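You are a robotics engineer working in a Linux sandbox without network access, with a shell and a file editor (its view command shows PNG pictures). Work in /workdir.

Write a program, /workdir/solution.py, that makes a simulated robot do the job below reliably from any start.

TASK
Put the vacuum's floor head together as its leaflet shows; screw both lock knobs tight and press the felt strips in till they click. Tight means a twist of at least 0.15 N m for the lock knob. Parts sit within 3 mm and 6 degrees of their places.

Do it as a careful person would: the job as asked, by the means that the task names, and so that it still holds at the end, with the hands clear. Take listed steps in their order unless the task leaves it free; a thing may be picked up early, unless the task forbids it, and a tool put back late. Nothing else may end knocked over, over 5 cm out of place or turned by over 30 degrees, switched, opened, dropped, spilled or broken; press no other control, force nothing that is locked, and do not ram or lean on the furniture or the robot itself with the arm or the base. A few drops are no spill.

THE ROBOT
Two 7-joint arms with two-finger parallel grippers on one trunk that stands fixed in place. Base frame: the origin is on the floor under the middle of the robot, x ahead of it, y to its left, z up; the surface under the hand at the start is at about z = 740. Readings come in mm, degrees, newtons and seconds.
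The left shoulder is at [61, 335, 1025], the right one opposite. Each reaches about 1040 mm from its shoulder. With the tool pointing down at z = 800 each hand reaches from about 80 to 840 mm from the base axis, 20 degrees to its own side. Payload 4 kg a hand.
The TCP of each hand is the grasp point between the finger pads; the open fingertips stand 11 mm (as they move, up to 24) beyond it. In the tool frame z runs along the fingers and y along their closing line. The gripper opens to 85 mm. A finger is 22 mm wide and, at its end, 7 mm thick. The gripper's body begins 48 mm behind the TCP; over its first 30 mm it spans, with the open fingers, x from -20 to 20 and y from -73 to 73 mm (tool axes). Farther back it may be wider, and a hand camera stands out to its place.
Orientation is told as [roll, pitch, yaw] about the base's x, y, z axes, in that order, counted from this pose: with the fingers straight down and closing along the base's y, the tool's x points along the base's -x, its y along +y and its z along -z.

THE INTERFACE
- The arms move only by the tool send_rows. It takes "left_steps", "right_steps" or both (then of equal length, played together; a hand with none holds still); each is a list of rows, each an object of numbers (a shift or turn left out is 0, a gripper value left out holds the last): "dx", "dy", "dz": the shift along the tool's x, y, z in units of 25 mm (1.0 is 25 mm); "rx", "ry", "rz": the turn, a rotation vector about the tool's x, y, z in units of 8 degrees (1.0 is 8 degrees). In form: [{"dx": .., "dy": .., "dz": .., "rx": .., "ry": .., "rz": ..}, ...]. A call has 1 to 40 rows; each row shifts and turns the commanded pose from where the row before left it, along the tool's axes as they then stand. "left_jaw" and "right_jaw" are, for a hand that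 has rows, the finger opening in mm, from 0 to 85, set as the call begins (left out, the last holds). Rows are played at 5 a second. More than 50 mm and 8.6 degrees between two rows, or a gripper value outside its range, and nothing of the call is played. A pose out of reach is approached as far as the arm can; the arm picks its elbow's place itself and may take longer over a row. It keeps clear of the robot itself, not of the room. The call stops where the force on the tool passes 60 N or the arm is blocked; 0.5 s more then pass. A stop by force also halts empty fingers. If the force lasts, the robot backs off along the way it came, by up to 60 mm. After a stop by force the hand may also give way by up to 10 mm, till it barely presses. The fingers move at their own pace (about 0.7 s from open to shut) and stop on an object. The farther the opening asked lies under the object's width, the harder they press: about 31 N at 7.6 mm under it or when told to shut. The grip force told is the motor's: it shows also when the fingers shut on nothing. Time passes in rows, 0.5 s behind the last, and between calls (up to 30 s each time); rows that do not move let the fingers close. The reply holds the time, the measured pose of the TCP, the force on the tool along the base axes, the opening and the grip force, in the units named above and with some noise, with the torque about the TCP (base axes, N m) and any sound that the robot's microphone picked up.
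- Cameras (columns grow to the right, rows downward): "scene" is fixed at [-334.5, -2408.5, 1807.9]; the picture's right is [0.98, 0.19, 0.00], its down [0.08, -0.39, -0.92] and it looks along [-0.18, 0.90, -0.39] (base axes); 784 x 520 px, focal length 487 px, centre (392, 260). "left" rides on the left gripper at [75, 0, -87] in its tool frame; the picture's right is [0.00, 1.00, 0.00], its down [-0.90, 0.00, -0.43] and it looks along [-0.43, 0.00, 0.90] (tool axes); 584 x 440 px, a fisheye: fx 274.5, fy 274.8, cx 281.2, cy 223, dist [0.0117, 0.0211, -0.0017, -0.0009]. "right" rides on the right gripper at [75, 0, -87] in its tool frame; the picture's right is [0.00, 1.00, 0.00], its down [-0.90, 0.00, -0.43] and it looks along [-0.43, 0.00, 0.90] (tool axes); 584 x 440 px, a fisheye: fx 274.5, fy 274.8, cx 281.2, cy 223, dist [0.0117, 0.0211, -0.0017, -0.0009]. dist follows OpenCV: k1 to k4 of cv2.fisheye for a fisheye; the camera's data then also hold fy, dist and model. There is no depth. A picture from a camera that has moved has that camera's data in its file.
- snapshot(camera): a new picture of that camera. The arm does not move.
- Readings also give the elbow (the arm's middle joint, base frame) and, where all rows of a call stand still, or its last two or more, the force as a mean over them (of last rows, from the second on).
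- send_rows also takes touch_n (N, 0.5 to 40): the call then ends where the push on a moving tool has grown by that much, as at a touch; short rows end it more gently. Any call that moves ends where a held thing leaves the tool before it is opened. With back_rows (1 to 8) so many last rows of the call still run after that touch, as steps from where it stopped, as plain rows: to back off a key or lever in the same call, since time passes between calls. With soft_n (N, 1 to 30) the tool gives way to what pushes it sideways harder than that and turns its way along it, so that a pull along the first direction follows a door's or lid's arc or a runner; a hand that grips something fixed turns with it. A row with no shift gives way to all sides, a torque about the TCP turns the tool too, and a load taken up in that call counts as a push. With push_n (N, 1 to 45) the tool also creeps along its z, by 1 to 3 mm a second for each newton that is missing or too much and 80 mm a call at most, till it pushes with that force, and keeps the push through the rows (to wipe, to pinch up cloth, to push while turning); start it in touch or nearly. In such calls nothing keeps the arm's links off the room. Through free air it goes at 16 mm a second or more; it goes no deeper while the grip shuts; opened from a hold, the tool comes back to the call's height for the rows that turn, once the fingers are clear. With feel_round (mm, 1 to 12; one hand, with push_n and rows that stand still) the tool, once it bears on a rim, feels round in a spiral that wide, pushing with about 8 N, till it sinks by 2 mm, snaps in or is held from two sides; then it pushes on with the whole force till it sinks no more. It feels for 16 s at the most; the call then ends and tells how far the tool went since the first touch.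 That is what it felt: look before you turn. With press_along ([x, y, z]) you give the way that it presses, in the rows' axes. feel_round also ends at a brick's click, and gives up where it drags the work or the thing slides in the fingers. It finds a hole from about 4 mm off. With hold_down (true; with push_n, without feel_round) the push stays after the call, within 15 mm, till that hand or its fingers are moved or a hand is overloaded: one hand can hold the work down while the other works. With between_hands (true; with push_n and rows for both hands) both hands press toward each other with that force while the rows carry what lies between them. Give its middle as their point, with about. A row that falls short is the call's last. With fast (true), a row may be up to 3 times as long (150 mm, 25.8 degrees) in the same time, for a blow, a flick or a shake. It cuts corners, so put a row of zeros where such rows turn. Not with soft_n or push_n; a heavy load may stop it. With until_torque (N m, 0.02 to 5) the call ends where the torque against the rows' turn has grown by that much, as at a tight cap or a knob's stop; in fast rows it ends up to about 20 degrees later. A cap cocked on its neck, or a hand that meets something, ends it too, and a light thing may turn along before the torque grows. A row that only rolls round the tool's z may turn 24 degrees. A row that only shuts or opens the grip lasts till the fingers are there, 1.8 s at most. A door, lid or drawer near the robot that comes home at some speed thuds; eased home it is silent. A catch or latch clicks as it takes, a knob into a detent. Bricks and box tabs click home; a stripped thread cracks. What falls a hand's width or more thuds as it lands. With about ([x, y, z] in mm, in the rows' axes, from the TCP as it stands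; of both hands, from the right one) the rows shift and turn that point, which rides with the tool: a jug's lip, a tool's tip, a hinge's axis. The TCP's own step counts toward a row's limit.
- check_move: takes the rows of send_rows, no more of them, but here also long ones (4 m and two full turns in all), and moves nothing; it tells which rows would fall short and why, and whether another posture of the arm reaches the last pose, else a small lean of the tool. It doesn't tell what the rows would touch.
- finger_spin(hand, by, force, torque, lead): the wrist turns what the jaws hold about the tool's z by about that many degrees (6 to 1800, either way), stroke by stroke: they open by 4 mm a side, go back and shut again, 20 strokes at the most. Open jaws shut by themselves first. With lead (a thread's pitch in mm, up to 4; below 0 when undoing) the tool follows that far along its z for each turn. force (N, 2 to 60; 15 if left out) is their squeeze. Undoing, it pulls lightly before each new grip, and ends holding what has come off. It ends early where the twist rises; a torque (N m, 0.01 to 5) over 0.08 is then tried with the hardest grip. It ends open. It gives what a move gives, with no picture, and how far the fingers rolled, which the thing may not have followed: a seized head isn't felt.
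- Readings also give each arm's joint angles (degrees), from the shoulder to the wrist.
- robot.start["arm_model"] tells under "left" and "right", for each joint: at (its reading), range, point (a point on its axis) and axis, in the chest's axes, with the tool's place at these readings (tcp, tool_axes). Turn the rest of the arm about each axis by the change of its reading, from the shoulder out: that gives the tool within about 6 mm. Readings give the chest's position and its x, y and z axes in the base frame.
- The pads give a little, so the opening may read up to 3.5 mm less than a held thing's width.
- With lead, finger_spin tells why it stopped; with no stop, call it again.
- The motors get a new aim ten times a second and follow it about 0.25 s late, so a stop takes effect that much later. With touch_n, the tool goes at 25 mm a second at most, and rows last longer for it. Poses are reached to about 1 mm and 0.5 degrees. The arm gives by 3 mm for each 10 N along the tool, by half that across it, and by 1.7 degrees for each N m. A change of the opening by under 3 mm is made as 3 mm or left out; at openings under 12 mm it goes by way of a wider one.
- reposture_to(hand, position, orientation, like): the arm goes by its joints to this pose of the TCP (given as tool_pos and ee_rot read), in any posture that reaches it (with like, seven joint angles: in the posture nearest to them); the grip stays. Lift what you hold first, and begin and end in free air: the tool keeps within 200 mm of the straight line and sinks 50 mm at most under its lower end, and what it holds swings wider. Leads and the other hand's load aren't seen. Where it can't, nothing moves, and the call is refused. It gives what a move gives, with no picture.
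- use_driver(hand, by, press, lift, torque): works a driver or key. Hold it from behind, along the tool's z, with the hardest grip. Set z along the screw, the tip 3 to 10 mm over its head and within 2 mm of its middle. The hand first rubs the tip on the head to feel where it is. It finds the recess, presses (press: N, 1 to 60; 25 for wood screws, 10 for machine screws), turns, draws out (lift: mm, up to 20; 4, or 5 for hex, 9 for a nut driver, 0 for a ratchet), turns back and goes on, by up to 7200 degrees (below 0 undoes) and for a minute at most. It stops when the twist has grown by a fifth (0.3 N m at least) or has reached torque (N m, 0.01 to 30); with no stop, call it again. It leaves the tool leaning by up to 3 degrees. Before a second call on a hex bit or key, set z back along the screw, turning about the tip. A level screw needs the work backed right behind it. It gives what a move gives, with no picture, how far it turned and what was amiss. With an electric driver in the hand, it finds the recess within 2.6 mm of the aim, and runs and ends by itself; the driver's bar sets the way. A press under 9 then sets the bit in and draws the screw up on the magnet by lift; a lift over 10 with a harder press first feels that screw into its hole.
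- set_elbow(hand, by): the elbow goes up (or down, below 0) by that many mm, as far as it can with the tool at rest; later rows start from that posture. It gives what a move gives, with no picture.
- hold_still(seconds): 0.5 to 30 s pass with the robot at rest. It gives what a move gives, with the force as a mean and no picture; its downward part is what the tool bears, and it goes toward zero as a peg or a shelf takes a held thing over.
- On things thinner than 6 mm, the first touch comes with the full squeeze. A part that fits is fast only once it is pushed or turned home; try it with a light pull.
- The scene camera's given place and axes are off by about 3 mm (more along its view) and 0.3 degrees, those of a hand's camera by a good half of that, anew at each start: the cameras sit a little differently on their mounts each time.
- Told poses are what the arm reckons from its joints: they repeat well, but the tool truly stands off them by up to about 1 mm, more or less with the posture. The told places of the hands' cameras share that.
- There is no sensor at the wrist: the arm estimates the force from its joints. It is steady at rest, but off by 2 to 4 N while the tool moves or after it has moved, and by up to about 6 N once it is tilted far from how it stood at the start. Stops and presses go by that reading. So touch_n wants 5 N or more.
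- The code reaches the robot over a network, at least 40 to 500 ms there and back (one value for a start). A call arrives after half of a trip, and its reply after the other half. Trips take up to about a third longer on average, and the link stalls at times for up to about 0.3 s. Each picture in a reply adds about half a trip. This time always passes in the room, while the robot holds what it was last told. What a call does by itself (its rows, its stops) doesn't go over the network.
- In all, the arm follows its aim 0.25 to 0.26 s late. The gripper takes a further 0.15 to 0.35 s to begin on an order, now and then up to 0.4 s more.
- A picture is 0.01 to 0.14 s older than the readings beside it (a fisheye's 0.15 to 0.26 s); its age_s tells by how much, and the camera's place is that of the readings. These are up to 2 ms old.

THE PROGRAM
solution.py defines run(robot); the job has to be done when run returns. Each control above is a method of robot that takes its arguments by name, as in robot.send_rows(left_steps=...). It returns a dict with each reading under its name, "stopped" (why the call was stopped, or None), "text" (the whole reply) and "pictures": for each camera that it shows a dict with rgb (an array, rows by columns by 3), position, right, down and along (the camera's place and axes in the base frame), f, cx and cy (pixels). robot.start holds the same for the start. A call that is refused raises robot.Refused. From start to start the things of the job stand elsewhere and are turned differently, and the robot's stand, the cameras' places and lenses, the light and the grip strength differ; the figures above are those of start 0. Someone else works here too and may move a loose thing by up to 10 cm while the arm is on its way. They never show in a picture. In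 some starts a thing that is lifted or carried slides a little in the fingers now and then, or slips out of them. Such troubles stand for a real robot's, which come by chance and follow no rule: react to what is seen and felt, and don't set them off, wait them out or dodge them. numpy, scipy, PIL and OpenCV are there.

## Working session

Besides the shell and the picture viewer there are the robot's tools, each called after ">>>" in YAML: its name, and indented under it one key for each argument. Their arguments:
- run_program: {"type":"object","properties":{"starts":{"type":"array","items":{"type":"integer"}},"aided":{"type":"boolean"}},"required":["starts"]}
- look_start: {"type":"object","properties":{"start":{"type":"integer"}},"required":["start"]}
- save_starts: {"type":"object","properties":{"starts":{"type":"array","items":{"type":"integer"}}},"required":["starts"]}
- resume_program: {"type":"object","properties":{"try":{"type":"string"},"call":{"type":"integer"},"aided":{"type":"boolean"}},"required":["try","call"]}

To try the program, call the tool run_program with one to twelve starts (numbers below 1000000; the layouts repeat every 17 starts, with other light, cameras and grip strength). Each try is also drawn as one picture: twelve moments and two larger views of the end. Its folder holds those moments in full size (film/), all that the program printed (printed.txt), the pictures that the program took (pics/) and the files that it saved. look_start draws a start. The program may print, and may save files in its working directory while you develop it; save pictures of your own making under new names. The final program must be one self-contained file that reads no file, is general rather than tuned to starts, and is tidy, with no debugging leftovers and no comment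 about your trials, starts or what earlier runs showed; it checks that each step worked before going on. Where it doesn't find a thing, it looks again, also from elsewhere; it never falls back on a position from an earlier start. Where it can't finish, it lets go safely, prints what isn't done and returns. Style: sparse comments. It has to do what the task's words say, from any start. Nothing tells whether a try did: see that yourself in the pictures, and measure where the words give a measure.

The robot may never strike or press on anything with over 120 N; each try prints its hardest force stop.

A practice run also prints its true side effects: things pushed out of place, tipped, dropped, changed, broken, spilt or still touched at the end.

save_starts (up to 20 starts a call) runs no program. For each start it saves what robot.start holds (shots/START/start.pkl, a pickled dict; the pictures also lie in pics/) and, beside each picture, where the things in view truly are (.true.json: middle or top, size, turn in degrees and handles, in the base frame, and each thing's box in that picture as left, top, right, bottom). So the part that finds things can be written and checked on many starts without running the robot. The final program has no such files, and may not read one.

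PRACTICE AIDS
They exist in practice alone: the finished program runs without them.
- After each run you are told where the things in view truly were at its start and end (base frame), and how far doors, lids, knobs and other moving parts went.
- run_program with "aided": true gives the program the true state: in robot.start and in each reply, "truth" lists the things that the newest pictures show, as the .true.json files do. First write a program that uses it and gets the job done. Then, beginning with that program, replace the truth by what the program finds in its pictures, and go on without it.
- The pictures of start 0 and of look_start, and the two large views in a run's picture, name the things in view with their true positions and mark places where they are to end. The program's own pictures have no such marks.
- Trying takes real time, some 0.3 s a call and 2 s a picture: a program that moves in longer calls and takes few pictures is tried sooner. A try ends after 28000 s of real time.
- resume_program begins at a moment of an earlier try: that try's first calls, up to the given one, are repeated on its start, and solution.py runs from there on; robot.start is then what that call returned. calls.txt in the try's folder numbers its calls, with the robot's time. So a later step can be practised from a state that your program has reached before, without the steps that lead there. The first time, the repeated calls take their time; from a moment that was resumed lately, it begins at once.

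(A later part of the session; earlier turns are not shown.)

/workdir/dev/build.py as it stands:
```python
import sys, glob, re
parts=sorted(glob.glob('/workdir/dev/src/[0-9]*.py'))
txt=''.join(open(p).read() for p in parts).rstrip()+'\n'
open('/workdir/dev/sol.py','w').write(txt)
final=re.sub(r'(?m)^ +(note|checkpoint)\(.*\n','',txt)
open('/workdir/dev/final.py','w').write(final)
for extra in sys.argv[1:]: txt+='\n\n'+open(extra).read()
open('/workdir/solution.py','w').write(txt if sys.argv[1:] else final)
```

View /workdir/runs/026_start120/film.png

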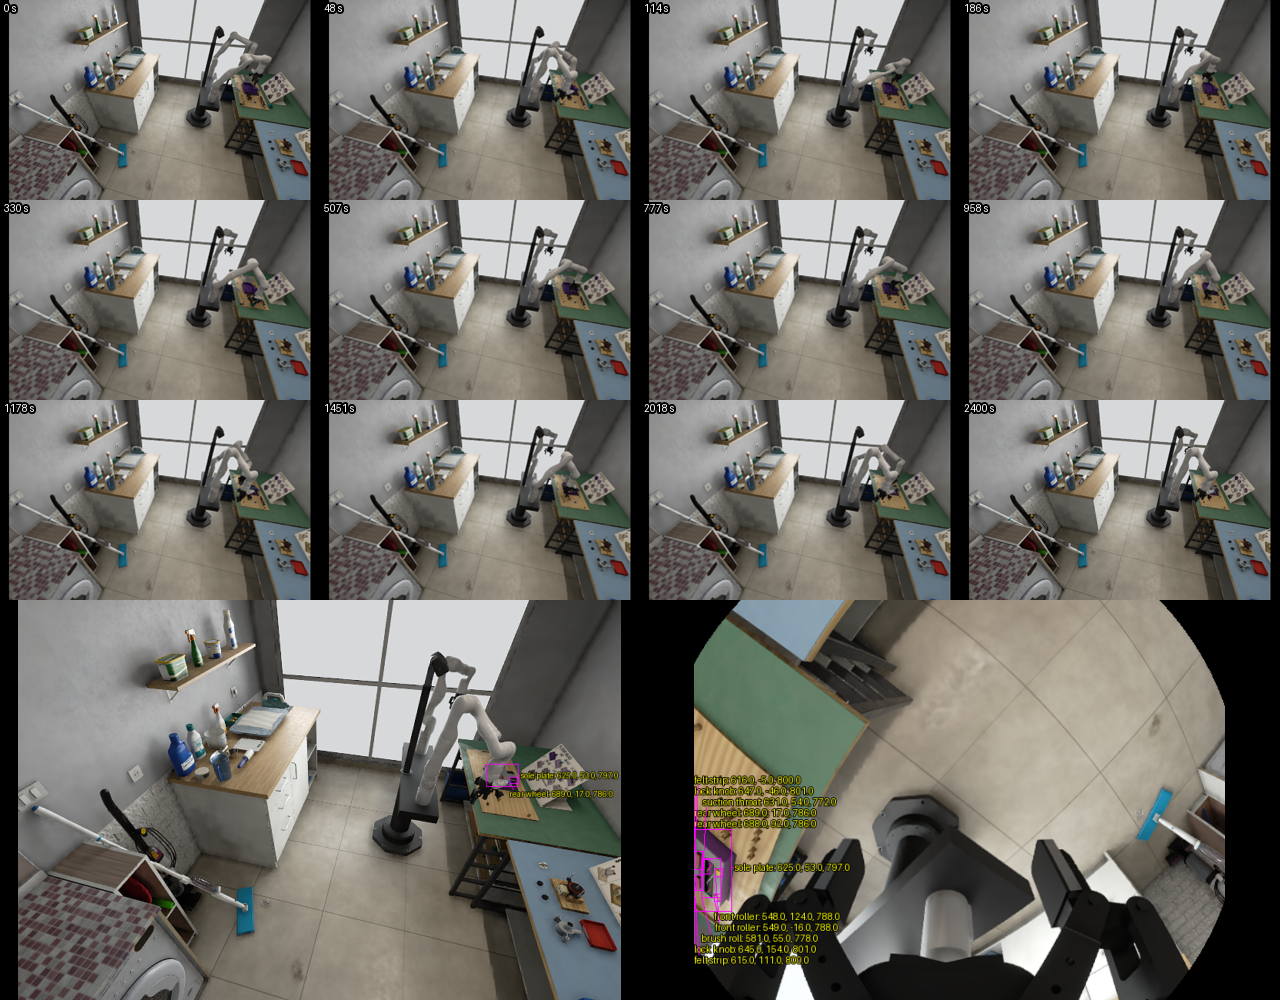

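```bash
cd /workdir; ls runs/026_start120/pics | head -6; ls runs/026_start120/pics | grep png | tr '\n' ' ' | cut -c1-3000; echo; cat runs/026_start120/pics/$(ls runs/026_start120/pics | grep json | sed -n 40p); ls dev | tr '\n' ' '
```

```text
000_left.json
000_left.png
000_right.json
000_right.png
000_scene.json
000_scene.png
000_left.png 000_right.png 000_scene.png 006_left.png 011_left.png 017_left.png 022_left.png 027_left.png 032_left.png 044_left.png 049_left.png 054_left.png 059_left.png 064_left.png 069_left.png 075_right.png 080_right.png 084_right.png 089_right.png 094_right.png 098_right.png 1000_left.png 1012_left.png 1017_right.png 1021_right.png 1026_right.png 1035_right.png 1040_right.png 1063_right.png 1068_left.png 1072_left.png 1077_left.png 1086_left.png 1091_left.png 109_right.png 1113_left.png 1117_left.png 1121_left.png 1126_left.png 1135_left.png 113_right.png 1140_left.png 1158_left.png 1162_left.png 1167_left.png 1171_left.png 1176_left.png 1185_left.png 118_right.png 1199_left.png 1203_left.png 1208_left.png 1217_left.png 1222_left.png 123_right.png 1243_left.png 1247_left.png 1251_left.png 127_right.png 132_right.png 137_right.png 142_right.png 146_right.png 152_right.png 162_right.png 177_right.png 182_right.png 186_right.png 192_right.png 202_right.png 208_right.png 220_right.png 225_right.png 229_right.png 234_right.png 244_right.png 249_right.png 259_right.png 269_right.png 278_right.png 288_right.png 297_right.png 307_right.png 316_right.png 326_right.png 335_right.png 345_right.png 367_right.png 371_right.png 376_right.png 380_right.png 384_right.png 390_right.png 399_right.png 404_right.png 416_right.png 420_right.png 424_right.png 429_right.png 440_right.png 445_right.png 454_right.png 464_right.png 473_right.png 482_right.png 492_right.png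 501_right.png 510_right.png 520_right.png 529_right.png 538_right.png 553_right.png 557_right.png 561_right.png 565_right.png 569_right.png 574_right.png 578_right.png 582_right.png 586_right.png 590_right.png 595_right.png 606_right.png 611_right.png 622_right.png 626_right.png 631_right.png 636_right.png 645_right.png 650_right.png 661_right.png 666_right.png 670_right.png 674_right.png 679_right.png 688_right.png 705_left.png 709_left.png 714_left.png 723_left.png 729_left.png 740_left.png 745_right.png 749_right.png 754_right.png 764_right.png 769_right.png 781_right.png 785_right.png 789_right.png 794_right.png 803_right.png 809_right.png 821_right.png 835_right.png 840_left.png 844_left.png 850_left.png 859_left.png 864_left.png 878_left.png 883_right.png 887_right.png 893_right.png 903_right.png 908_right.png 919_right.png 923_right.png 927_right.png 932_right.png 942_right.png 948_right.png 959_right.png 963_right.png 967_right.png 972_left.png 976_left.png 981_left.png 985_left.png 994_left.png 

{"position": [488.7, 254.5, 866.1], "right": [0.9465, -0.3227, -0.0014], "down": [-0.2913, -0.8564, 0.4263], "along": [-0.1387, -0.4031, -0.9046], "f": 274.5, "cx": 281.2, "cy": 223.0, "fy": 274.8, "dist": [0.0117, 0.0211, -0.0017, -0.0009], "model": "fisheye", "age_s": 0.163}NOTES.md astray.py both.sh build.py cam.py crop.py ds.py e1.py e2.py e3.py e4.py e5.py e6.py e7.py e_astray.py e_astray2.py e_log.py eng0.py final.py final_v021.py final_v026.py fit_parts.py fit_plate.py fit_shell.py hand.pkl lg.sh lib0.py lint.py log.txt mkresume.py mont.py mounts.pkl ortho.py pics.py restore.py rp.py rs.py samples.pkl shade.pkl shellfit.pkl sol.py sol_v1.py src src_v1 src_v2 src_v3 src_v4 src_v5a src_v5b src_v6a src_v6b src_v7 sub.py t1.py t_bg.py t_bias.py t_big.py t_cal.py t_cal2.py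 t_close.py t_col2.py t_crop.py t_down.py t_edge.py t_felt.py t_gmm.py t_hand.py t_hand0.py t_hand2.py t_hand3.py t_holds.py t_hunt.py t_k3.py t_knob.py t_knob2.py t_lab.py t_lab2.py t_leaf.py t_lost.py t_lost2.py t_mc.py t_mot.py t_odds.py t_plan.py t_plans.py t_pocket.py t_sc.py t_seat.py t_shade.py t_shade2.py t_shell.py t_spots.py t_spots2.py t_spots3.py t_state.py t_stuck.py t_survey.py t_tmp.py t_trace.py t_tyre.py t_w.py t_w2.py t_wheel.py t_x.py trace.txt 
```

```bash
cd /workdir; cat dev/mont.py; python3 - <<'E'
import cv2, numpy as np
ids=[244,249,259,297,345,404,416,445,454,501,538,606]
ims=[]
for i in ids:
    im=cv2.imread(f'runs/026_start120/pics/{i:03d}_right.png')
    c=im[90:330,140:430]
    c=cv2.resize(c,None,fx=1.5,fy=1.5,interpolation=cv2.INTER_CUBIC)
    cv2.putText(c,str(i),(5,20),0,0.7,(0,255,255),2)
    ims.append(c)
cv2.imwrite('dev/m.png',np.vstack([np.hstack(ims[k:k+4]) for k in range(0,12,4)]))
E
```

```text
import sys, cv2, numpy as np
# usage: mont.py out cols scale rot files...
out, cols, sc, rot = sys.argv[1], int(sys.argv[2]), float(sys.argv[3]), int(sys.argv[4])
ims=[]
for f in sys.argv[5:]:
    im=cv2.imread(f)
    if rot: im=im[::-1,::-1].copy()
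    im=cv2.resize(im,None,fx=sc,fy=sc,interpolation=cv2.INTER_CUBIC)
    cv2.putText(im,f.split('/')[-1][:-4],(4,14),0,0.5,(0,255,255),1)
    ims.append(im)
H=max(i.shape[0] for i in ims); W=max(i.shape[1] for i in ims)
rows=(len(ims)+cols-1)//cols
M=np.zeros((rows*H,cols*W,3),np.uint8)
for k,i in enumerate(ims): M[k//cols*H:k//cols*H+i.shape[0],k%cols*W:k%cols*W+i.shape[1]]=i
cv2.imwrite(out,M)
```

View /workdir/dev/m.png

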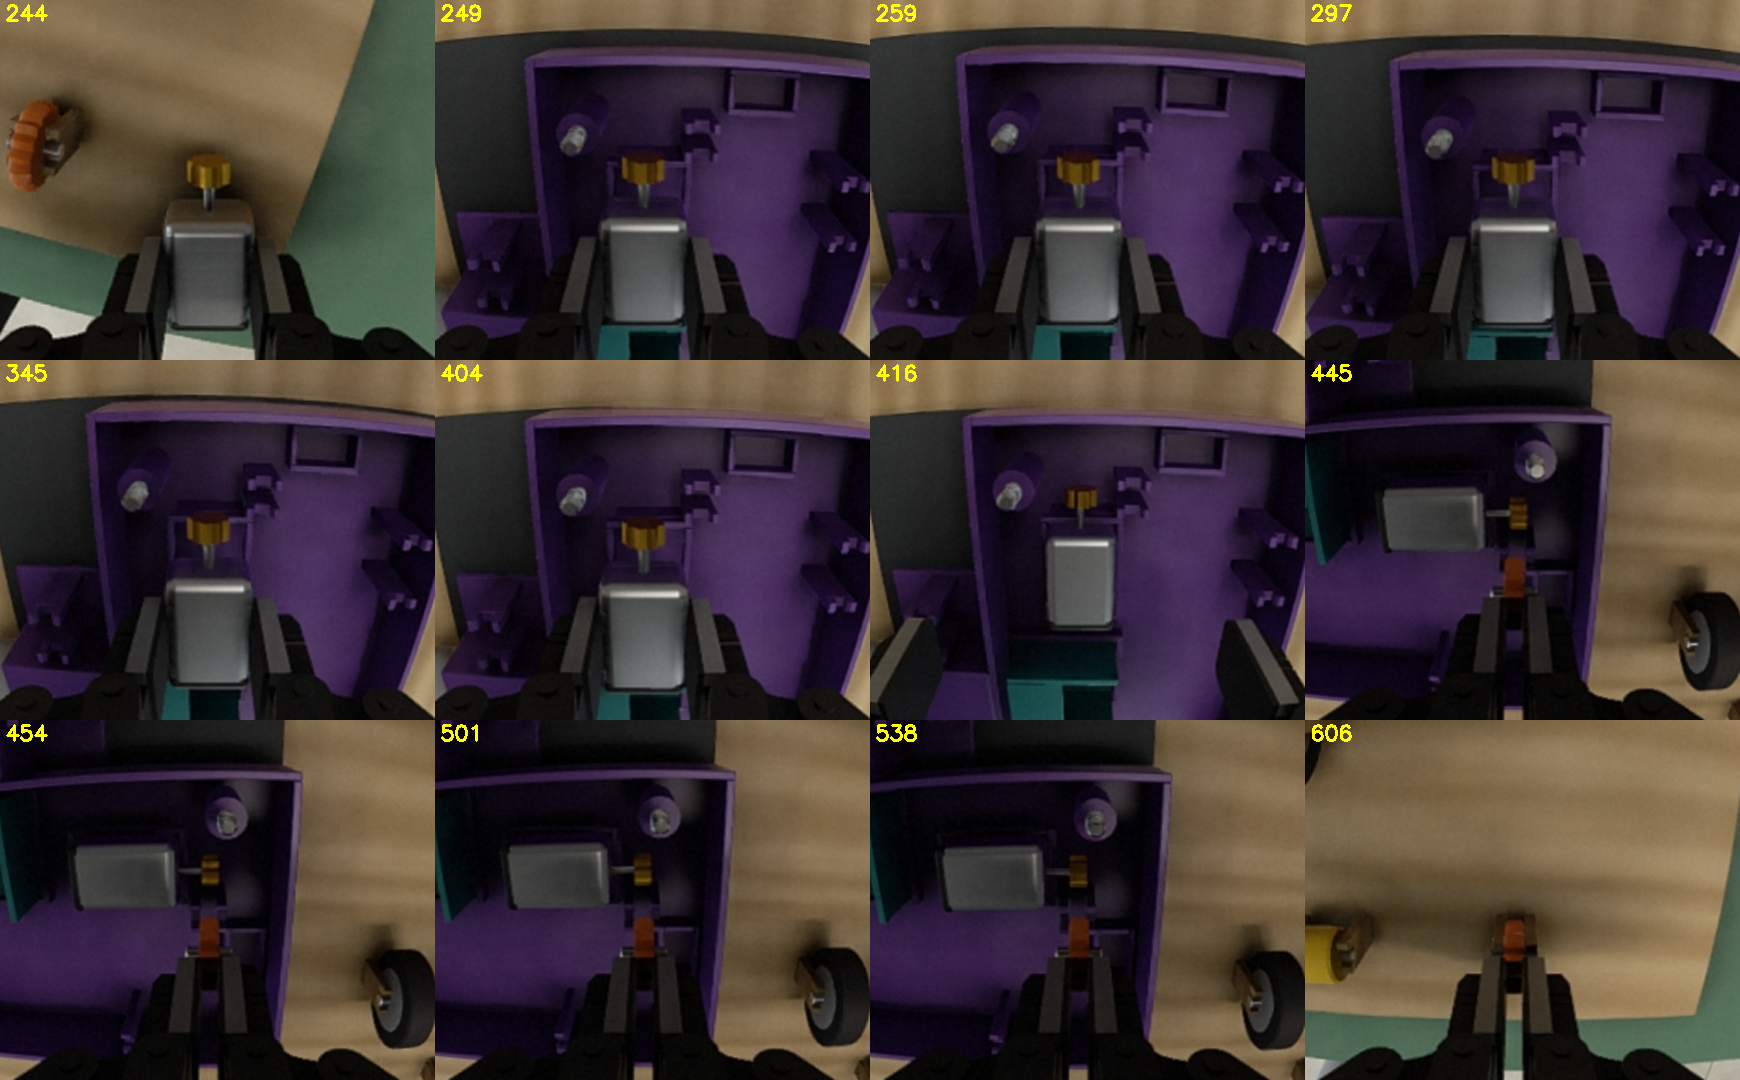

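```bash
cd /workdir/dev; cat e_log.py; cat lg.sh; python3 build.py e_log.py; grep -n "note(" src/70_job.py | cut -c1-220
```

```text
import pickle as _pk, time as _time, os as _os, traceback as _tb
_LOG = open('log.txt', 'w')
class _S: truth = []; t = 0; calls = 0; shots = []; t0 = _time.time(); job = None; last = None
def _truth_of(name, pose, shape):
    ts = [t for t in _S.truth if t['name'] == name]
    if not ts: return '(no truth)'
    c = apply(pose, {SHELL: (41, 0, 27), PLATE: (27, 0, 6), ROLLER: (0, 0, 0), WHEEL: (0, 0, 0), IDLER: (0, 0, 0), BRUSH: (0, 0, 0)}.get(shape, shape.middle))
    t = min(ts, key=lambda t: norm(c - t['centre']))
    yaw = heading(pose[:3, 1]) - 90 if SPIN_AXIS.get(shape) is Y else yaw_of(pose)
    return 'err%s dyaw %.1f tilt %.0f/%s true%s' % (c - t['centre'], (yaw - t['yaw'] - 90 + 90) % 180 - 90, angle(pose[:3, 2], Z), t['tilt'], [int(v) for v in t['centre']])
def note(*a):
    np.set_printoptions(precision=2, suppress=True, linewidth=200)
    part = [x for x in a if isinstance(x, Part)]
    def f(x):
        if isinstance(x, (float, np.floating)): return '%.2f' % x
        if isinstance(x, tuple): return '(' + ' '.join(f(y) for y in x) + ')'
        if isinstance(x, Part): return x.name
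        if isinstance(x, np.ndarray) and x.shape == (4, 4):
            name, shape = (part[0].name, part[0].shape) if part else ('floor head shell', SHELL)
            return '@%s y%.1f ' % (np.round(x[:3, 3], 1), yaw_of(x)) + (_truth_of(name, x, shape) if a[0] not in ('stand up',) else '')
        if isinstance(x, str) and x.startswith('stopped in'): return x[:60]
        return str(x)
    print('#%d t%.0f' % (_S.calls, _S.t), *map(f, a), file=_LOG, flush=True)
def checkpoint(job, part, seat, upset):
    sides = {id(a): a.side for a in job.arms}
    def seat_no(p): return None if p.seat is None else [k for k, s in enumerate(p.step.seats) if s is p.seat][0]
    state = dict(shell=job.shell, board=job.board, working=job.working and job.working.side, upset=upset, version=2,
                 parts=[dict({k: v for k, v in vars(p).items() if k not in ('step', 'shape')}, seat=seat_no(p), shunned=[(sides[id(a)], q, c) for a, q, c in p.shunned]) for p in job.parts],
                 arms=[{k: v for k, v in vars(a).items() if k not in ('robot', 'first_view')} for a in job.arms])
    _pk.dump(state, open('state_%03d.pkl' % _S.calls, 'wb'))
    _pk.dump(_S.shots, open('shots.pkl', 'wb'))
    note('==== UPSET' if upset else '==== GO', part and part.name, 'real %.0f' % (_time.time() - _S.t0))
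class _Spy:
    def __init__(self, robot): self._r = robot; self.start = robot.start; self.Refused = robot.Refused
    def __getattr__(self, name):
        fn = getattr(self._r, name)
        def call(**k):
            try: r = fn(**k)
            except self.Refused as e: note('   REFUSED', name, str(e)[:300]); raise
            _S.calls += 1
            if name == 'check_move':
                if 'fall short' in r['text']: note('   check', r['text'][:260].replace('\n', ' | '))
                return r
            _S.t = r.get('t', _S.t); _S.last = r
            if name == 'snapshot': _S.truth = r.get('truth') or []
            extra = [l for l in r['text'].split('\n') if l and not l.startswith(('left', 'right', 'chest', 't:', 'stopped in'))] if name != 'snapshot' else []
            if extra: note('   reply', name, extra)
            if name != 'snapshot' and r.get('stopped') and 'as much as was asked' not in r['stopped']: note('   stop', ' ' + r['stopped'])
            return r
        return call
_look = Arm.look
def _logged_look(self, *a):
    v = _look(self, *a); pic = dict(_S.last['pictures'][self.side]); pic.pop('rgb')
    _S.shots.append(dict(call=_S.calls, pic=pic, told=v.told, tool=v.tool, gap=v.gap, mount=self.mount, wood=self.wood, side=self.side, truth=_S.truth,
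        shell=_S.job.shell, board=_S.job.board, parts=[(p.name, p.pose, p.held, p.seat) for p in _S.job.parts]))
    return v
Arm.look = _logged_look
_TRACE = open('trace.txt', 'w')
_play = Arm.play
def _logged_play(self, poses, jaw=None, **o):
    r = _play(self, poses, jaw, **o); np.set_printoptions(precision=2, suppress=True, linewidth=250)
    print('#%d' % _S.calls, self.side, len(poses), 'to', poses[-1][:3, 3], 'aim', (self.aim - poses[-1])[:3, 3], 'at', (self.pose - poses[-1])[:3, 3], untwist(self.pose @ inv(poses[-1]))[3:],
          'lag', self.lag[:3], 'F', _S.last.get(self.side + '_ft_force'), 'q', self.joints.round(), 'STOP' if r else '', file=_TRACE, flush=True)
    return r
Arm.play = _logged_play
_mh = Job.follow_part
def _logged_mh(self, part, view, *a):
    ts = [np.array(t['centre'], float) for t in _S.truth if t['name'] == part.name]
    if ts: note('true in hand', apply(inv(view.tool), min(ts, key=lambda c: norm(c - view.tool[:3, 3]))))
    return _mh(self, part, view, *a)
Job.follow_part = _logged_mh
_init = Job.__init__
def _logged_init(self, robot): _init(self, robot); _S.job = self
Job.__init__ = _logged_init
_run = run
def run(robot):
    try: _main(_Spy(robot))
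    except Exception: note(_tb.format_exc()); print(_tb.format_exc()[-600:])
    finally: _pk.dump(_S.shots, open('shots.pkl', 'wb')); note('END real %.0f' % (_time.time() - _S.t0))
_main = _run
#!/bin/bash
# lg.sh run from to [width]
grep -v "candidate\|still in\|true in hand" /workdir/runs/$1/log.txt | awk -v a=$2 -v b=$3 '{n=substr($1,2)+0} n>=a && n<=b' | sed 's/ dyaw/ dy/; s/true\[/T[/; s/stopped in row \([0-9]*\).*/STOP\1/; s/  */ /g; s/\[ /[/g; s/ \]/]/g; s/ tilt 0\/0//; s/^\(#[0-9]*\) t[0-9]*/\1/' | cut -c1-${4:-150}
225:        note('floor touch', rise, untwist(arm.mount), support)
237:        note('calibrated', arm.side, untwist(arm.mount), arm.offset, support, len(views), self.shell)
275:            note('candidate', parts[0], found.pose, found[1:])
311:            note('refined', part, found.pose, found[1:])
316:            note('searched', part, found.pose, found[1:])
327:            note('candidate', part, found.pose, found[1:])
345:            note('hunt at', part, shift(*place - part.shape.middle))
360:        note('shell', untwist(inv(self.shell) @ pose), support, pose)
369:        note('  still in', part, support, off, area)
384:        note('review', untwist(inv(self.shell) @ moved), untwist(inv(self.shell) @ pose), support, pose)
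470:            note('out of reach', part, arm.side, arm.in_reach(taking))
483:        note('before grip', part, pose, colour, edges, area, apart(part.shape, pose, part.pose))
496:        note('at grip', miss, stopped)
501:        note('gripped', arm.gap, arm.squeeze, untwist(inv(arm.pose) @ pick))
517:        note('in hand', part, view.tool @ part.gripped, apply(part.gripped, part.shape.middle) - apply(part.held, part.shape.middle), _)
534:        note('in hand', part, view.tool @ part.held, untwist(inv(middle) @ part.held @ inv(part.gripped) @ middle), support, fits[0][1])
569:            note('down', aside, height(), (arm.pose - goal(0, aside))[:2, 3])
572:                note('down again', height(), (arm.pose - goal(0, aside))[:2, 3])
587:        note('set down', (arm.pose - goal)[2, 3], stopped)
616:            note('spin', rolled, stopped, arm.pose[:3, 3], max(lowest, highest - part.turned / 360 * KNOB_PITCH))
644:        note('pressed', before, (arm.pose - top)[2, 3], arm.clicked)
665:        note('plan', part, direct, arm.side, plan.hold.width, plan.opening, plan.hold.cost, tilt(plan.pick), tilt(plan.target @ plan.hold.tool), angle(plan.target[:3, 2], Z), plan.target[:3, 3])
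750:                note('TROUBLE', trouble)
```

>>> run_program:
  starts: [120,121,125]
  aided: true

```text
start 120: the program ran to its end; ended at 2066 s after 959 calls; force stops 0; side effects: none; picture: runs/027_start120/film.png
truly, at the start (base frame, mm): bearing block middle [401.0, 91.0, 746.0], turned -168.0 degrees; front roller middle [482.0, -135.0, 769.0], turned -90.0 degrees; rear wheel middle [562.0, -135.0, 776.0], turned -90.0 degrees; bearing block middle [457.0, -32.0, 766.0], turned 121.0 degrees; front roller middle [482.0, -200.0, 769.0], turned -90.0 degrees; rear wheel middle [562.0, -200.0, 776.0], turned -90.0 degrees; brush motor middle [458.0, -322.0, 759.0], turned 15.0 degrees; idler gear middle [482.0, -270.0, 769.0], turned -90.0 degrees; brush roll middle [717.0, -218.0, 773.0], turned -90.0 degrees; suction throat middle [795.0, -277.0, 762.0], turned 5.0 degrees; sole plate middle [651.0, 338.0, 769.0], turned -90.0 degrees; lock knob middle [449.0, 17.0, 755.0], turned -64.0 degrees; felt strip middle [429.0, 363.0, 751.0], turned -144.0 degrees; lock knob middle [630.0, -238.0, 755.0], turned -53.0 degrees; felt strip middle [464.0, 184.0, 754.0], turned -109.0 degrees; floor head shell middle [640.0, 60.0, 778.0], turned -90.0 degrees
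truly, at the end (base frame, mm): front roller middle [551.0, 131.0, 788.0], turned -90.0 degrees; rear wheel middle [691.0, 98.0, 786.0], turned -90.0 degrees; front roller middle [551.0, -10.0, 788.0], turned -90.0 degrees; rear wheel middle [691.0, 22.0, 786.0], turned -90.0 degrees; brush roll middle [583.0, 61.0, 778.0], turned -90.0 degrees; suction throat middle [634.0, 60.0, 772.0], turned -90.0 degrees; sole plate middle [629.0, 60.0, 797.0], turned -90.0 degrees; lock knob middle [650.0, 160.0, 801.0], turned 83.0 degrees; felt strip middle [619.0, 118.0, 800.0], turned -90.0 degrees; lock knob middle [649.0, -40.0, 801.0], turned -80.0 degrees; felt strip middle [618.0, 2.0, 800.0], turned 89.0 degrees
Trying again: the lock knob was not gripped well

start 121: the program ran to its end; ended at 1748 s after 872 calls; force stops 0; side effects: none; picture: runs/027_start121/film.png
truly, at the start (base frame, mm): bearing block middle [376.0, 170.0, 757.0], turned 38.0 degrees; front roller middle [432.0, -135.0, 769.0], turned -90.0 degrees; rear wheel middle [512.0, -135.0, 776.0], turned -90.0 degrees; bearing block middle [358.0, 71.0, 746.0], turned 117.0 degrees; front roller middle [432.0, -200.0, 769.0], turned -90.0 degrees; rear wheel middle [512.0, -200.0, 776.0], turned -90.0 degrees; brush motor middle [598.0, -308.0, 759.0], turned -168.0 degrees; idler gear middle [432.0, -270.0, 769.0], turned -90.0 degrees; brush roll middle [667.0, -218.0, 773.0], turned -90.0 degrees; suction throat middle [396.0, -330.0, 766.0], turned -134.0 degrees; sole plate middle [601.0, 338.0, 769.0], turned -90.0 degrees; lock knob middle [416.0, -37.0, 755.0], turned -40.0 degrees; felt strip middle [416.0, 277.0, 754.0], turned 71.0 degrees; lock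 knob middle [396.0, -90.0, 755.0], turned -104.0 degrees; felt strip middle [674.0, 260.0, 754.0], turned -99.0 degrees; floor head shell middle [590.0, 60.0, 778.0], turned -90.0 degrees
truly, at the end (base frame, mm): bearing block middle [537.0, 186.0, 772.0], turned -93.0 degrees; front roller middle [504.0, 148.0, 788.0], turned -93.0 degrees; rear wheel middle [641.0, 109.0, 786.0], turned -93.0 degrees; front roller middle [495.0, 8.0, 788.0], turned -93.0 degrees; rear wheel middle [637.0, 33.0, 786.0], turned -93.0 degrees; brush roll middle [531.0, 74.0, 778.0], turned -93.0 degrees; suction throat middle [582.0, 74.0, 772.0], turned -93.0 degrees; sole plate middle [575.0, 73.0, 797.0], turned -93.0 degrees; lock knob middle [603.0, 173.0, 801.0], turned 14.0 degrees; felt strip middle [569.0, 132.0, 800.0], turned 87.0 degrees; lock knob middle [592.0, -27.0, 801.0], turned 75.0 degrees; felt strip middle [562.0, 16.0, 800.0], turned 87.0 degrees
Trying again: the shell is no longer where it was

start 125: the program ran to its end; ended at 1823 s after 909 calls; force stops 0; side effects: none; picture: runs/027_start125/film.png
truly, at the start (base frame, mm): bearing block middle [276.0, 231.0, 757.0], turned 73.0 degrees; front roller middle [332.0, -185.0, 769.0], turned -90.0 degrees; rear wheel middle [412.0, -185.0, 776.0], turned -90.0 degrees; bearing block middle [298.0, 192.0, 766.0], turned 64.0 degrees; front roller middle [332.0, -250.0, 769.0], turned -90.0 degrees; rear wheel middle [412.0, -250.0, 776.0], turned -90.0 degrees; brush motor middle [484.0, -276.0, 759.0], turned -18.0 degrees; idler gear middle [332.0, -320.0, 769.0], turned -90.0 degrees; brush roll middle [567.0, -268.0, 773.0], turned -90.0 degrees; suction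 throat middle [647.0, -333.0, 763.0], turned 22.0 degrees; sole plate middle [501.0, 288.0, 769.0], turned -90.0 degrees; lock knob middle [458.0, 238.0, 755.0], turned 164.0 degrees; felt strip middle [351.0, 233.0, 754.0], turned -109.0 degrees; lock knob middle [298.0, -80.0, 755.0], turned 111.0 degrees; felt strip middle [273.0, 391.0, 746.0], turned -89.0 degrees; floor head shell middle [490.0, 10.0, 778.0], turned -90.0 degrees
truly, at the end (base frame, mm): bearing block middle [427.0, 120.0, 772.0], turned 90.0 degrees; front roller middle [395.0, 80.0, 788.0], turned -90.0 degrees; rear wheel middle [536.0, 48.0, 786.0], turned -90.0 degrees; front roller middle [396.0, -60.0, 788.0], turned -90.0 degrees; rear wheel middle [536.0, -28.0, 786.0], turned -90.0 degrees; brush roll middle [428.0, 8.0, 778.0], turned -89.0 degrees; sole plate middle [472.0, 11.0, 797.0], turned -90.0 degrees; lock knob middle [493.0, 111.0, 801.0], turned 115.0 degrees; felt strip middle [463.0, -47.0, 800.0], turned 91.0 degrees; lock knob middle [495.0, -89.0, 801.0], turned 179.0 degrees; felt strip middle [462.0, 69.0, 800.0], turned 90.0 degrees; new impeller middle [539.0, -770.0, 752.0], turned -90.0 degrees
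Trying again: the left hand did not get there: stopped in row 8 (left hand): the held thing left the tool; the commanded pose is now the measured one
```

```bash
cd /workdir/dev; python3 build.py; grep -n "TROUBLE\|====" ../runs/027_start121/log.txt | cut -c1-110; grep " shell \[" ../runs/027_start121/log.txt | cut -c1-170 | tail -22
```

```text
21:#106 t171 ==== GO suction throat real 246
34:#144 t255 ==== GO brush motor real 319
51:#210 t373 ==== GO idler gear real 445
68:#256 t434 ==== GO bearing block real 520
77:#292 t508 ==== GO bearing block real 602
86:#328 t572 ==== GO bearing block real 673
99:#366 t630 ==== GO bearing block real 738
112:#405 t693 ==== GO brush roll real 805
125:#445 t757 ==== GO rear wheel real 875
138:#486 t814 ==== GO rear wheel real 944
156:#537 t891 ==== GO front roller real 1019
169:#576 t944 ==== GO front roller real 1069
193:#623 t1008 ==== GO sole plate real 1132
206:#666 t1071 ==== GO lock knob real 1195
229:#713 t1333 TROUBLE the shell is no longer where it was
230:#713 t1333 ==== UPSET lock knob real 1642
233:#723 t1349 ==== GO lock knob real 1656
257:#770 t1600 ==== GO felt strip real 2066
272:#816 t1666 ==== GO felt strip real 2144
#405 t693 shell [-0.02  0.05  0.15 -0.    0.02 -0.03] 0.80 @[549.2  61.3 751.4] y-0.0 err[0.22 0.25 0.37] dyaw -0.0 tilt 0/0 true[590, 61, 778]
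#433 t739 shell [ 0.02  0.09  0.01  0.02 -0.07  0.02] 0.78 @[549.2  61.4 751.4] y-0.0 err[0.21 0.35 0.44] dyaw -0.0 tilt 0/0 true[590, 61, 778]
#445 t757 shell [-0.04  0.33 -0.19  0.01 -0.05 -0.03] 0.78 @[549.2  61.7 751.2] y-0.0 err[0.14 0.65 0.22] dyaw -0.0 tilt 0/0 true[590, 61, 778]
#472 t792 shell [-0.28 -0.3  -0.16  0.   -0.04  0.03] 0.77 @[548.9  61.4 751. ] y-0.0 err[-0.16  0.37  0.04] dyaw -0.0 tilt 0/0 true[590, 61, 778]
#486 t814 shell [ 0.06  0.57  0.04 -0.01 -0.    0.17] 0.75 @[548.9  62.  751.1] y0.2 err[-0.1   1.07  0.11] dyaw 0.2 tilt 0/0 true[590, 61, 778]
#514 t859 shell [-0.1   0.03 -0.24  0.04 -0.04 -0.06] 0.72 @[548.8  62.  750.9] y0.1 err[-0.22  1.04 -0.08] dyaw 0.1 tilt 0/0 true[590, 61, 778]
#523 t870 shell [ 0.18 -0.36  0.04  0.04 -0.01  0.04] 0.72 @[549.   61.6 751. ] y0.1 err[-0.04  0.69  0.02] dyaw 0.1 tilt 0/0 true[590, 61, 778]
#537 t891 shell [-0.24  0.1  -0.13  0.01 -0.06 -0.05] 0.70 @[548.7  61.7 750.9] y0.1 err[-0.31  0.75 -0.02] dyaw 0.1 tilt 0/0 true[590, 61, 778]
#565 t930 shell [ 0.    0.2   0.17  0.02 -0.05  0.05] 0.70 @[548.7  61.9 751.2] y0.1 err[-0.33  0.97  0.24] dyaw 0.1 tilt 0/0 true[590, 61, 778]
#576 t944 shell [ 0.13  0.15 -0.04  0.   -0.03  0.02] 0.73 @[548.8  62.  751.1] y0.2 err[-0.22  1.13  0.13] dyaw 0.2 tilt 0/0 true[590, 61, 778]
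#604 t982 shell [ 0.31 -0.16 -0.01  0.02 -0.04  0.01] 0.72 @[549.1  61.9 751.1] y0.2 (no truth)
#615 t996 shell [ 0.06  0.15 -0.04  0.01 -0.03 -0.05] 0.77 @[549.1  62.  751. ] y0.1 (no truth)
#636 t1030 shell [-0.36  0.06  0.02 -0.02 -0.03 -0.05] 0.74 @[548.9  62.2 751. ] y0.1 err[-0.1   1.25  0.  ] dyaw 0.1 tilt 0/0 true[590, 61, 778]
#666 t1071 shell [ 0.87  0.33  0.59  0.02 -0.04  0.05] 0.61 @[549.8  62.5 751.6] y0.1 err[0.76 1.61 0.6 ] dyaw 0.1 tilt 0/0 true[590, 61, 778]
#693 t1109 shell [-0.08  0.4   0.05  0.12  0.02 -0.02] 0.70 @[549.7  62.9 751.6] y0.1 err[0.68 1.94 0.62] dyaw 0.1 tilt 0/0 true[590, 61, 778]
#713 t1333 shell [-0.06  1.97 -0.24 -0.   -0.01  0.03] 0.26 @[549.6  64.8 751.2] y0.1 err[-0.38 -5.08  0.17] dyaw 4.1 tilt 0/0 true[591, 70, 778]
#750 t1389 shell [ 0.38 -0.27 -0.04  0.01 -0.02  0.02] 0.60 @[549.5  72.5 751.4] y-3.8 err[-0.56 -0.19  0.37] dyaw 0.2 tilt 0/0 true[591, 70, 778]
#770 t1600 shell [-1.63  2.18  0.36 -0.1  -0.02  0.55] 0.62 @[548.   74.8 751.7] y-3.2 err[-0.02 -0.47  0.76] dyaw -0.2 tilt 0/0 true[589, 73, 778]
#797 t1640 shell [-0.55  0.31  0.06  0.05 -0.02  0.03] 0.61 @[547.5  75.2 751.6] y-3.2 err[-0.56 -0.13  0.66] dyaw -0.2 tilt 0/0 true[589, 73, 778]
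#816 t1666 shell [ 0.46  1.03  0.06  0.09 -0.02  0.15] 0.62 @[548.   76.2 751.7] y-3.1 err[-1.05  0.93  0.67] dyaw -0.1 tilt 0/0 true[590, 73, 778]
#843 t1701 shell [ 0.92 -0.3   0.09  0.04 -0.03  0.15] 0.57 @[548.9  75.8 751.6] y-2.9 err[-0.16  0.67  0.67] dyaw 0.1 tilt 0/0 true[590, 73, 778]
#863 t1729 shell [-0.12 -0.27 -0.09  0.   -0.02 -0.05] 0.57 @[548.8  75.5 751.6] y-3.0 err[-0.31  0.36  0.63] dyaw 0.0 tilt 0/0 true[590, 73, 778]
```

```bash
cd /workdir/dev; grep -n "TROUBLE\|====" ../runs/027_start120/log.txt | cut -c1-110 | head -12; ./lg.sh 027_start120 0 330 170
```

```text
20:#106 t185 ==== GO suction throat real 263
29:#142 t282 ==== GO suction throat real 347
43:#185 t358 ==== GO brush motor real 430
56:#223 t417 ==== GO idler gear real 495
69:#262 t475 ==== GO bearing block real 559
83:#301 t542 ==== GO bearing block real 642
92:#337 t612 ==== GO bearing block real 716
105:#381 t702 ==== GO brush roll real 801
118:#421 t770 ==== GO rear wheel real 876
136:#474 t853 ==== GO rear wheel real 966
149:#516 t926 ==== GO front roller real 1029
162:#556 t990 ==== GO front roller real 1087
#29 floor touch -0.31 [0.18 0.54 0.05 -0. -0.02 -0.04] 0.83
#29 calibrated left [0.19 0.4 0.3 -0. -0.02 -0.04] [0. 0. 0.] 0.83 6 @[599.2 59.6 750.7] y0.1 err[0.18 -0.3 -0.29] dy 0.1 T[640, 60, 778]
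#82 floor touch -0.47 [0.93 0.34 2.41 0.05 -0.1 -0.05] 0.77
#82 calibrated right [0.91 0.16 2.8 0.05 -0.1 -0.05] [0.03 -0.83 -0.51] 0.77 6 @[599.2 59.6 750.7] y0.1 err[0.18 -0.3 -0.29] dy 0.1 T[640, 60, 778]
#106 ==== GO suction throat real 263
#114 refined suction throat @[790.6 -278.1 744.4] y94.6 err[0.56 -0.72 -0.96] dy -0.4 tilt 17/16 T[795, -277, 762] (0.90 0.74 15362.40)
#118 searched suction throat @[790.6 -278.1 744.3] y94.7 err[0.55 -0.74 -0.99] dy -0.3 tilt 16/16 T[795, -277, 762] (0.94 0.75 25384.94)
#119 plan suction throat False right 37.80 61.80 0.05 3.51 0.00 0.00 [574.64 -310.38 751.71]
#123 before grip suction throat @[790.7 -278.1 744.3] y94.8 err[0.65 -0.69 -1.01] dy -0.2 tilt 17/16 T[795, -277, 762] 0.95 0.78 6550.41 [0.12 0.2]
#129 at grip [0.03 -0.62 0.34 -0.17 0.06 -0.22] None
#130 gripped 42.30 36.20 [-0.16 0.61 1.07 -0.27 0.06 -0.32]
#132 in hand suction throat @[799.1 -277.3 743.2] y94.5 err[2.27 -0.5 -1.45] dy -0.5 tilt 3/14 T[796, -277, 762] [-0.32 -0.05 0.] 0.27
#140 set down 1.86 STOP12
#142 ==== GO suction throat real 347
#150 refined suction throat @[572.2 -310.2 750.8] y79.8 err[1.26 -0.17 2.19] dy -0.2 T[571, -310, 766] (0.84 0.56 14671.04)
#154 searched suction throat @[571.6 -310.6 748.] y79.9 err[0.67 -0.59 -0.56] dy -0.1 T[571, -310, 766] (0.90 0.79 24744.22)
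#155 plan suction throat True right 37.80 61.80 0.05 4.83 5.00 0.00 [632.18 59.69 754.71]
#159 before grip suction throat @[571.8 -310.6 748.7] y79.7 err[0.82 -0.65 0.09] dy -0.3 T[571, -310, 766] 0.97 0.83 5945.77 [0.19 0.28]
#165 at grip [0.74 -0.24 0.39 0.04 -0.1 -0.27] None
#166 gripped 38.10 35.30 [0.71 0.07 0.6 0.04 -0.1 -0.27]
#168 in hand suction throat @[572.7 -310.9 748.2] y79.2 err[0.7 -0.97 -0.41] dy 0.2 T[572, -310, 766] [-0.27 -0.2 0.01] 0.79
#174 in hand suction throat @[632.1 60.3 799.5] y0.1 err[0.14 -0.76 -0.06] dy 0.1 T[632, 61, 817] [0.26 0.03 -0.28 0.07 0.28 0.02] 0.83 0.83
#174 shell [0.1 -0. 0.26 0.08 -0.01 -0.06] 0.82 @[599.3 59.6 751.] y0.0 err[0.28 -0.39 -0.03] dy 0.0 T[640, 60, 778]
#179 down (0 0) 0.15 [0.06 0.09]
#185 shell [-0.19 0.04 -0.3 0.07 -0.03 -0.] 0.79 @[599.1 59.6 750.7] y0.0 err[0.07 -0.38 -0.31] dy 0.0 T[640, 60, 778]
#185 ==== GO brush motor real 430
#193 refined brush motor @[451.3 -324.4 747.5] y105.2 err[0.84 -0.38 -1.49] dy 0.2 T[458, -322, 759] (0.72 0.73 7033.93)
#194 plan brush motor True right 25.40 49.40 0.08 0.03 0.00 0.00 [624.08 -2.69 767.19]
#198 before grip brush motor @[451.4 -324.5 748.3] y104.8 err[1. -0.52 -0.7] dy -0.2 T[458, -322, 759] 0.79 0.78 3197.02 [0.22 0.43]
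#204 at grip [-0.2 0.65 0.7 -0.09 -0.22 -0.04] None
#205 gripped 26.00 35.10 [-0.19 0.24 0.7 -0.09 -0.12 -0.04]
#207 in hand brush motor @[450.9 -324.7 747.7] y104.7 err[0.5 -0.74 -1.4] dy -0.3 tilt 1/0 T[458, -322, 759] [-1.27 0. -0.] 0.55
#212 in hand brush motor @[624.8 -2.4 797.6] y-0.2 err[0.78 -0.73 -1.86] dy -0.2 tilt 3/1 T[624, -10, 809] [-0.25 -0.22 0.41 0.02 -3.35 0.01] 0.63 0.50
#212 shell [0.27 -0.08 0.03 -0. 0.02 -0.02] 0.72 @[599.3 59.5 750.7] y-0.0 err[0.35 -0.48 -0.29] dy -0.0 T[640, 60, 778]
#217 down (0 0) 1.45 [0.24 1.48]
#223 shell [-0.06 0.12 0.08 0.02 0.01 -0.04] 0.76 @[599.3 59.7 750.8] y-0.1 err[0.29 -0.39 -0.2] dy -0.1 T[640, 60, 778]
#223 ==== GO idler gear real 495
#231 refined idler gear @[482.1 -270.6 767.9] y1.7 err[0.06 -0.57 -1.13] dy 1.7 tilt 0/15 T[482, -270, 769] (0.72 0.65 1149.10)
#232 plan idler gear True right 5.80 11.80 0.51 0.04 0.00 0.00 [605.7 -34.36 777.28]
#236 before grip idler gear @[482.2 -270.4 768.7] y0.4 err[0.23 -0.35 -0.28] dy 0.4 tilt 0/15 T[482, -270, 769] 0.81 0.73 494.38 [0.28 1.32]
#243 at grip [0.3 0.41 -1.12 0.01 0. -0.35] None
#244 gripped 6.00 34.50 [0.3 0.41 -1.02 0.01 0. -0.35]
#246 in hand idler gear @[482.2 -270. 768.] y-0.1 err[0.2 -0.02 -1.01] dy -0.1 tilt 0/15 T[482, -270, 769] [-0.94 -0.2 -0.] 0.69
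#251 in hand idler gear @[605.9 -34.1 809.4] y-0.1 err[-0.1 -0.13 -0.62] dy -0.1 tilt 0/15 T[606, -34, 810] [-0.05 0.1 -0.16 0.03 0. 0.03] 0.80 0.80
#251 shell [-0.1 0.14 -0.15 -0.02 0.01 0.07] 0.76 @[599.2 59.8 750.6] y0.0 err[0.2 -0.19 -0.38] dy 0.0 T[640, 60, 778]
#256 down (0 0) 0.52 [-0.18 0.56]
#262 shell [0.01 0.25 0.03 -0.01 -0.01 0.01] 0.76 @[599.2 60.1 750.7] y0.0 err[0.2 0.07 -0.31] dy 0.0 T[640, 60, 778]
#262 ==== GO bearing block real 559
#270 refined bearing block @[457.2 -32.5 748.9] y30.6 err[0.24 -0.51 0.32] dy -0.4 T[457, -32, 766] (0.85 0.82 4505.41)
#271 plan bearing block True right 22 46 0.25 0.05 0.00 0.00 [581.24 -49.95 754.7]
#275 before grip bearing block @[456.9 -32.2 748.7] y30.6 err[-0. -0.27 0.17] dy -0.4 T[457, -32, 766] 0.74 0.79 1493.06 [0.34 0.2]
#281 at grip [0.09 0.11 0.01 -0.13 -0.21 0.02] None
#282 gripped 21.90 34.70 [0.09 0.11 0.21 0.37 -0.11 0.02]
#284 in hand bearing block @[457.2 -32. 748.3] y30.6 err[0.34 0.05 -1.22] dy -0.4 tilt 1/1 T[457, -32, 767] [-0.84 -0.29 -0.] 0.59
#289 in hand bearing block @[581.5 -49.3 797.4] y179.7 err[-0.43 -1.46 -1.12] dy -0.3 tilt 1/0 T[582, -48, 816] [0.08 -0.1 0.09 0.09 0.36 0.05] 0.83 0.83
#289 shell [0.11 -0.25 0.23 0.02 -0. -0.02] 0.74 @[599.3 59.8 750.9] y0.0 err[0.31 -0.2 -0.08] dy 0.0 T[640, 60, 778]
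#294 down (0 0) 9.24 [-0.2 -0.43]
#295 down again -0.16 [-0.6 -0.13]
#301 shell [-0.17 0.63 -0.03 0.01 -0.01 -0.04] 0.76 @[599.1 60.4 750.9] y-0.0 err[0.14 -0.6 -0.14] dy -0.0 T[640, 61, 778]
#301 ==== GO bearing block real 642
#309 refined bearing block @[418.8 90.8 746.4] y91.6 err[0.31 -0.65 0.4] dy -10.4 tilt 90/90 T[401, 91, 746] (0.82 0.84 3793.46)
#313 searched bearing block @[418.7 90.6 745.9] y91.5 err[0.28 -0.85 -0.11] dy -10.5 tilt 90/90 T[401, 91, 746] (0.86 0.81 5520.17)
#314 plan bearing block False right 22 46 0.30 45.01 45.00 0.00 [474.14 89.49 751.71]
#318 before grip bearing block @[418.7 90.8 746.3] y91.6 err[0.26 -0.69 0.35] dy -10.4 tilt 90/90 T[401, 91, 746] 0.94 0.88 681.12 [0.64 0.28]
#324 at grip [-0.26 0.18 0.26 -0.35 0. -0.3] None
#325 gripped 21.90 34.90 [-0.26 0.07 -0.02 -0.35 0. -0.3]
#327 in hand bearing block @[419. 91. 745.1] y-88.3 err[0.55 -0.48 -0.94] dy 2.7 tilt 90/90 T[401, 91, 746] [-1.61 -0.2 -0.] 0.76
```

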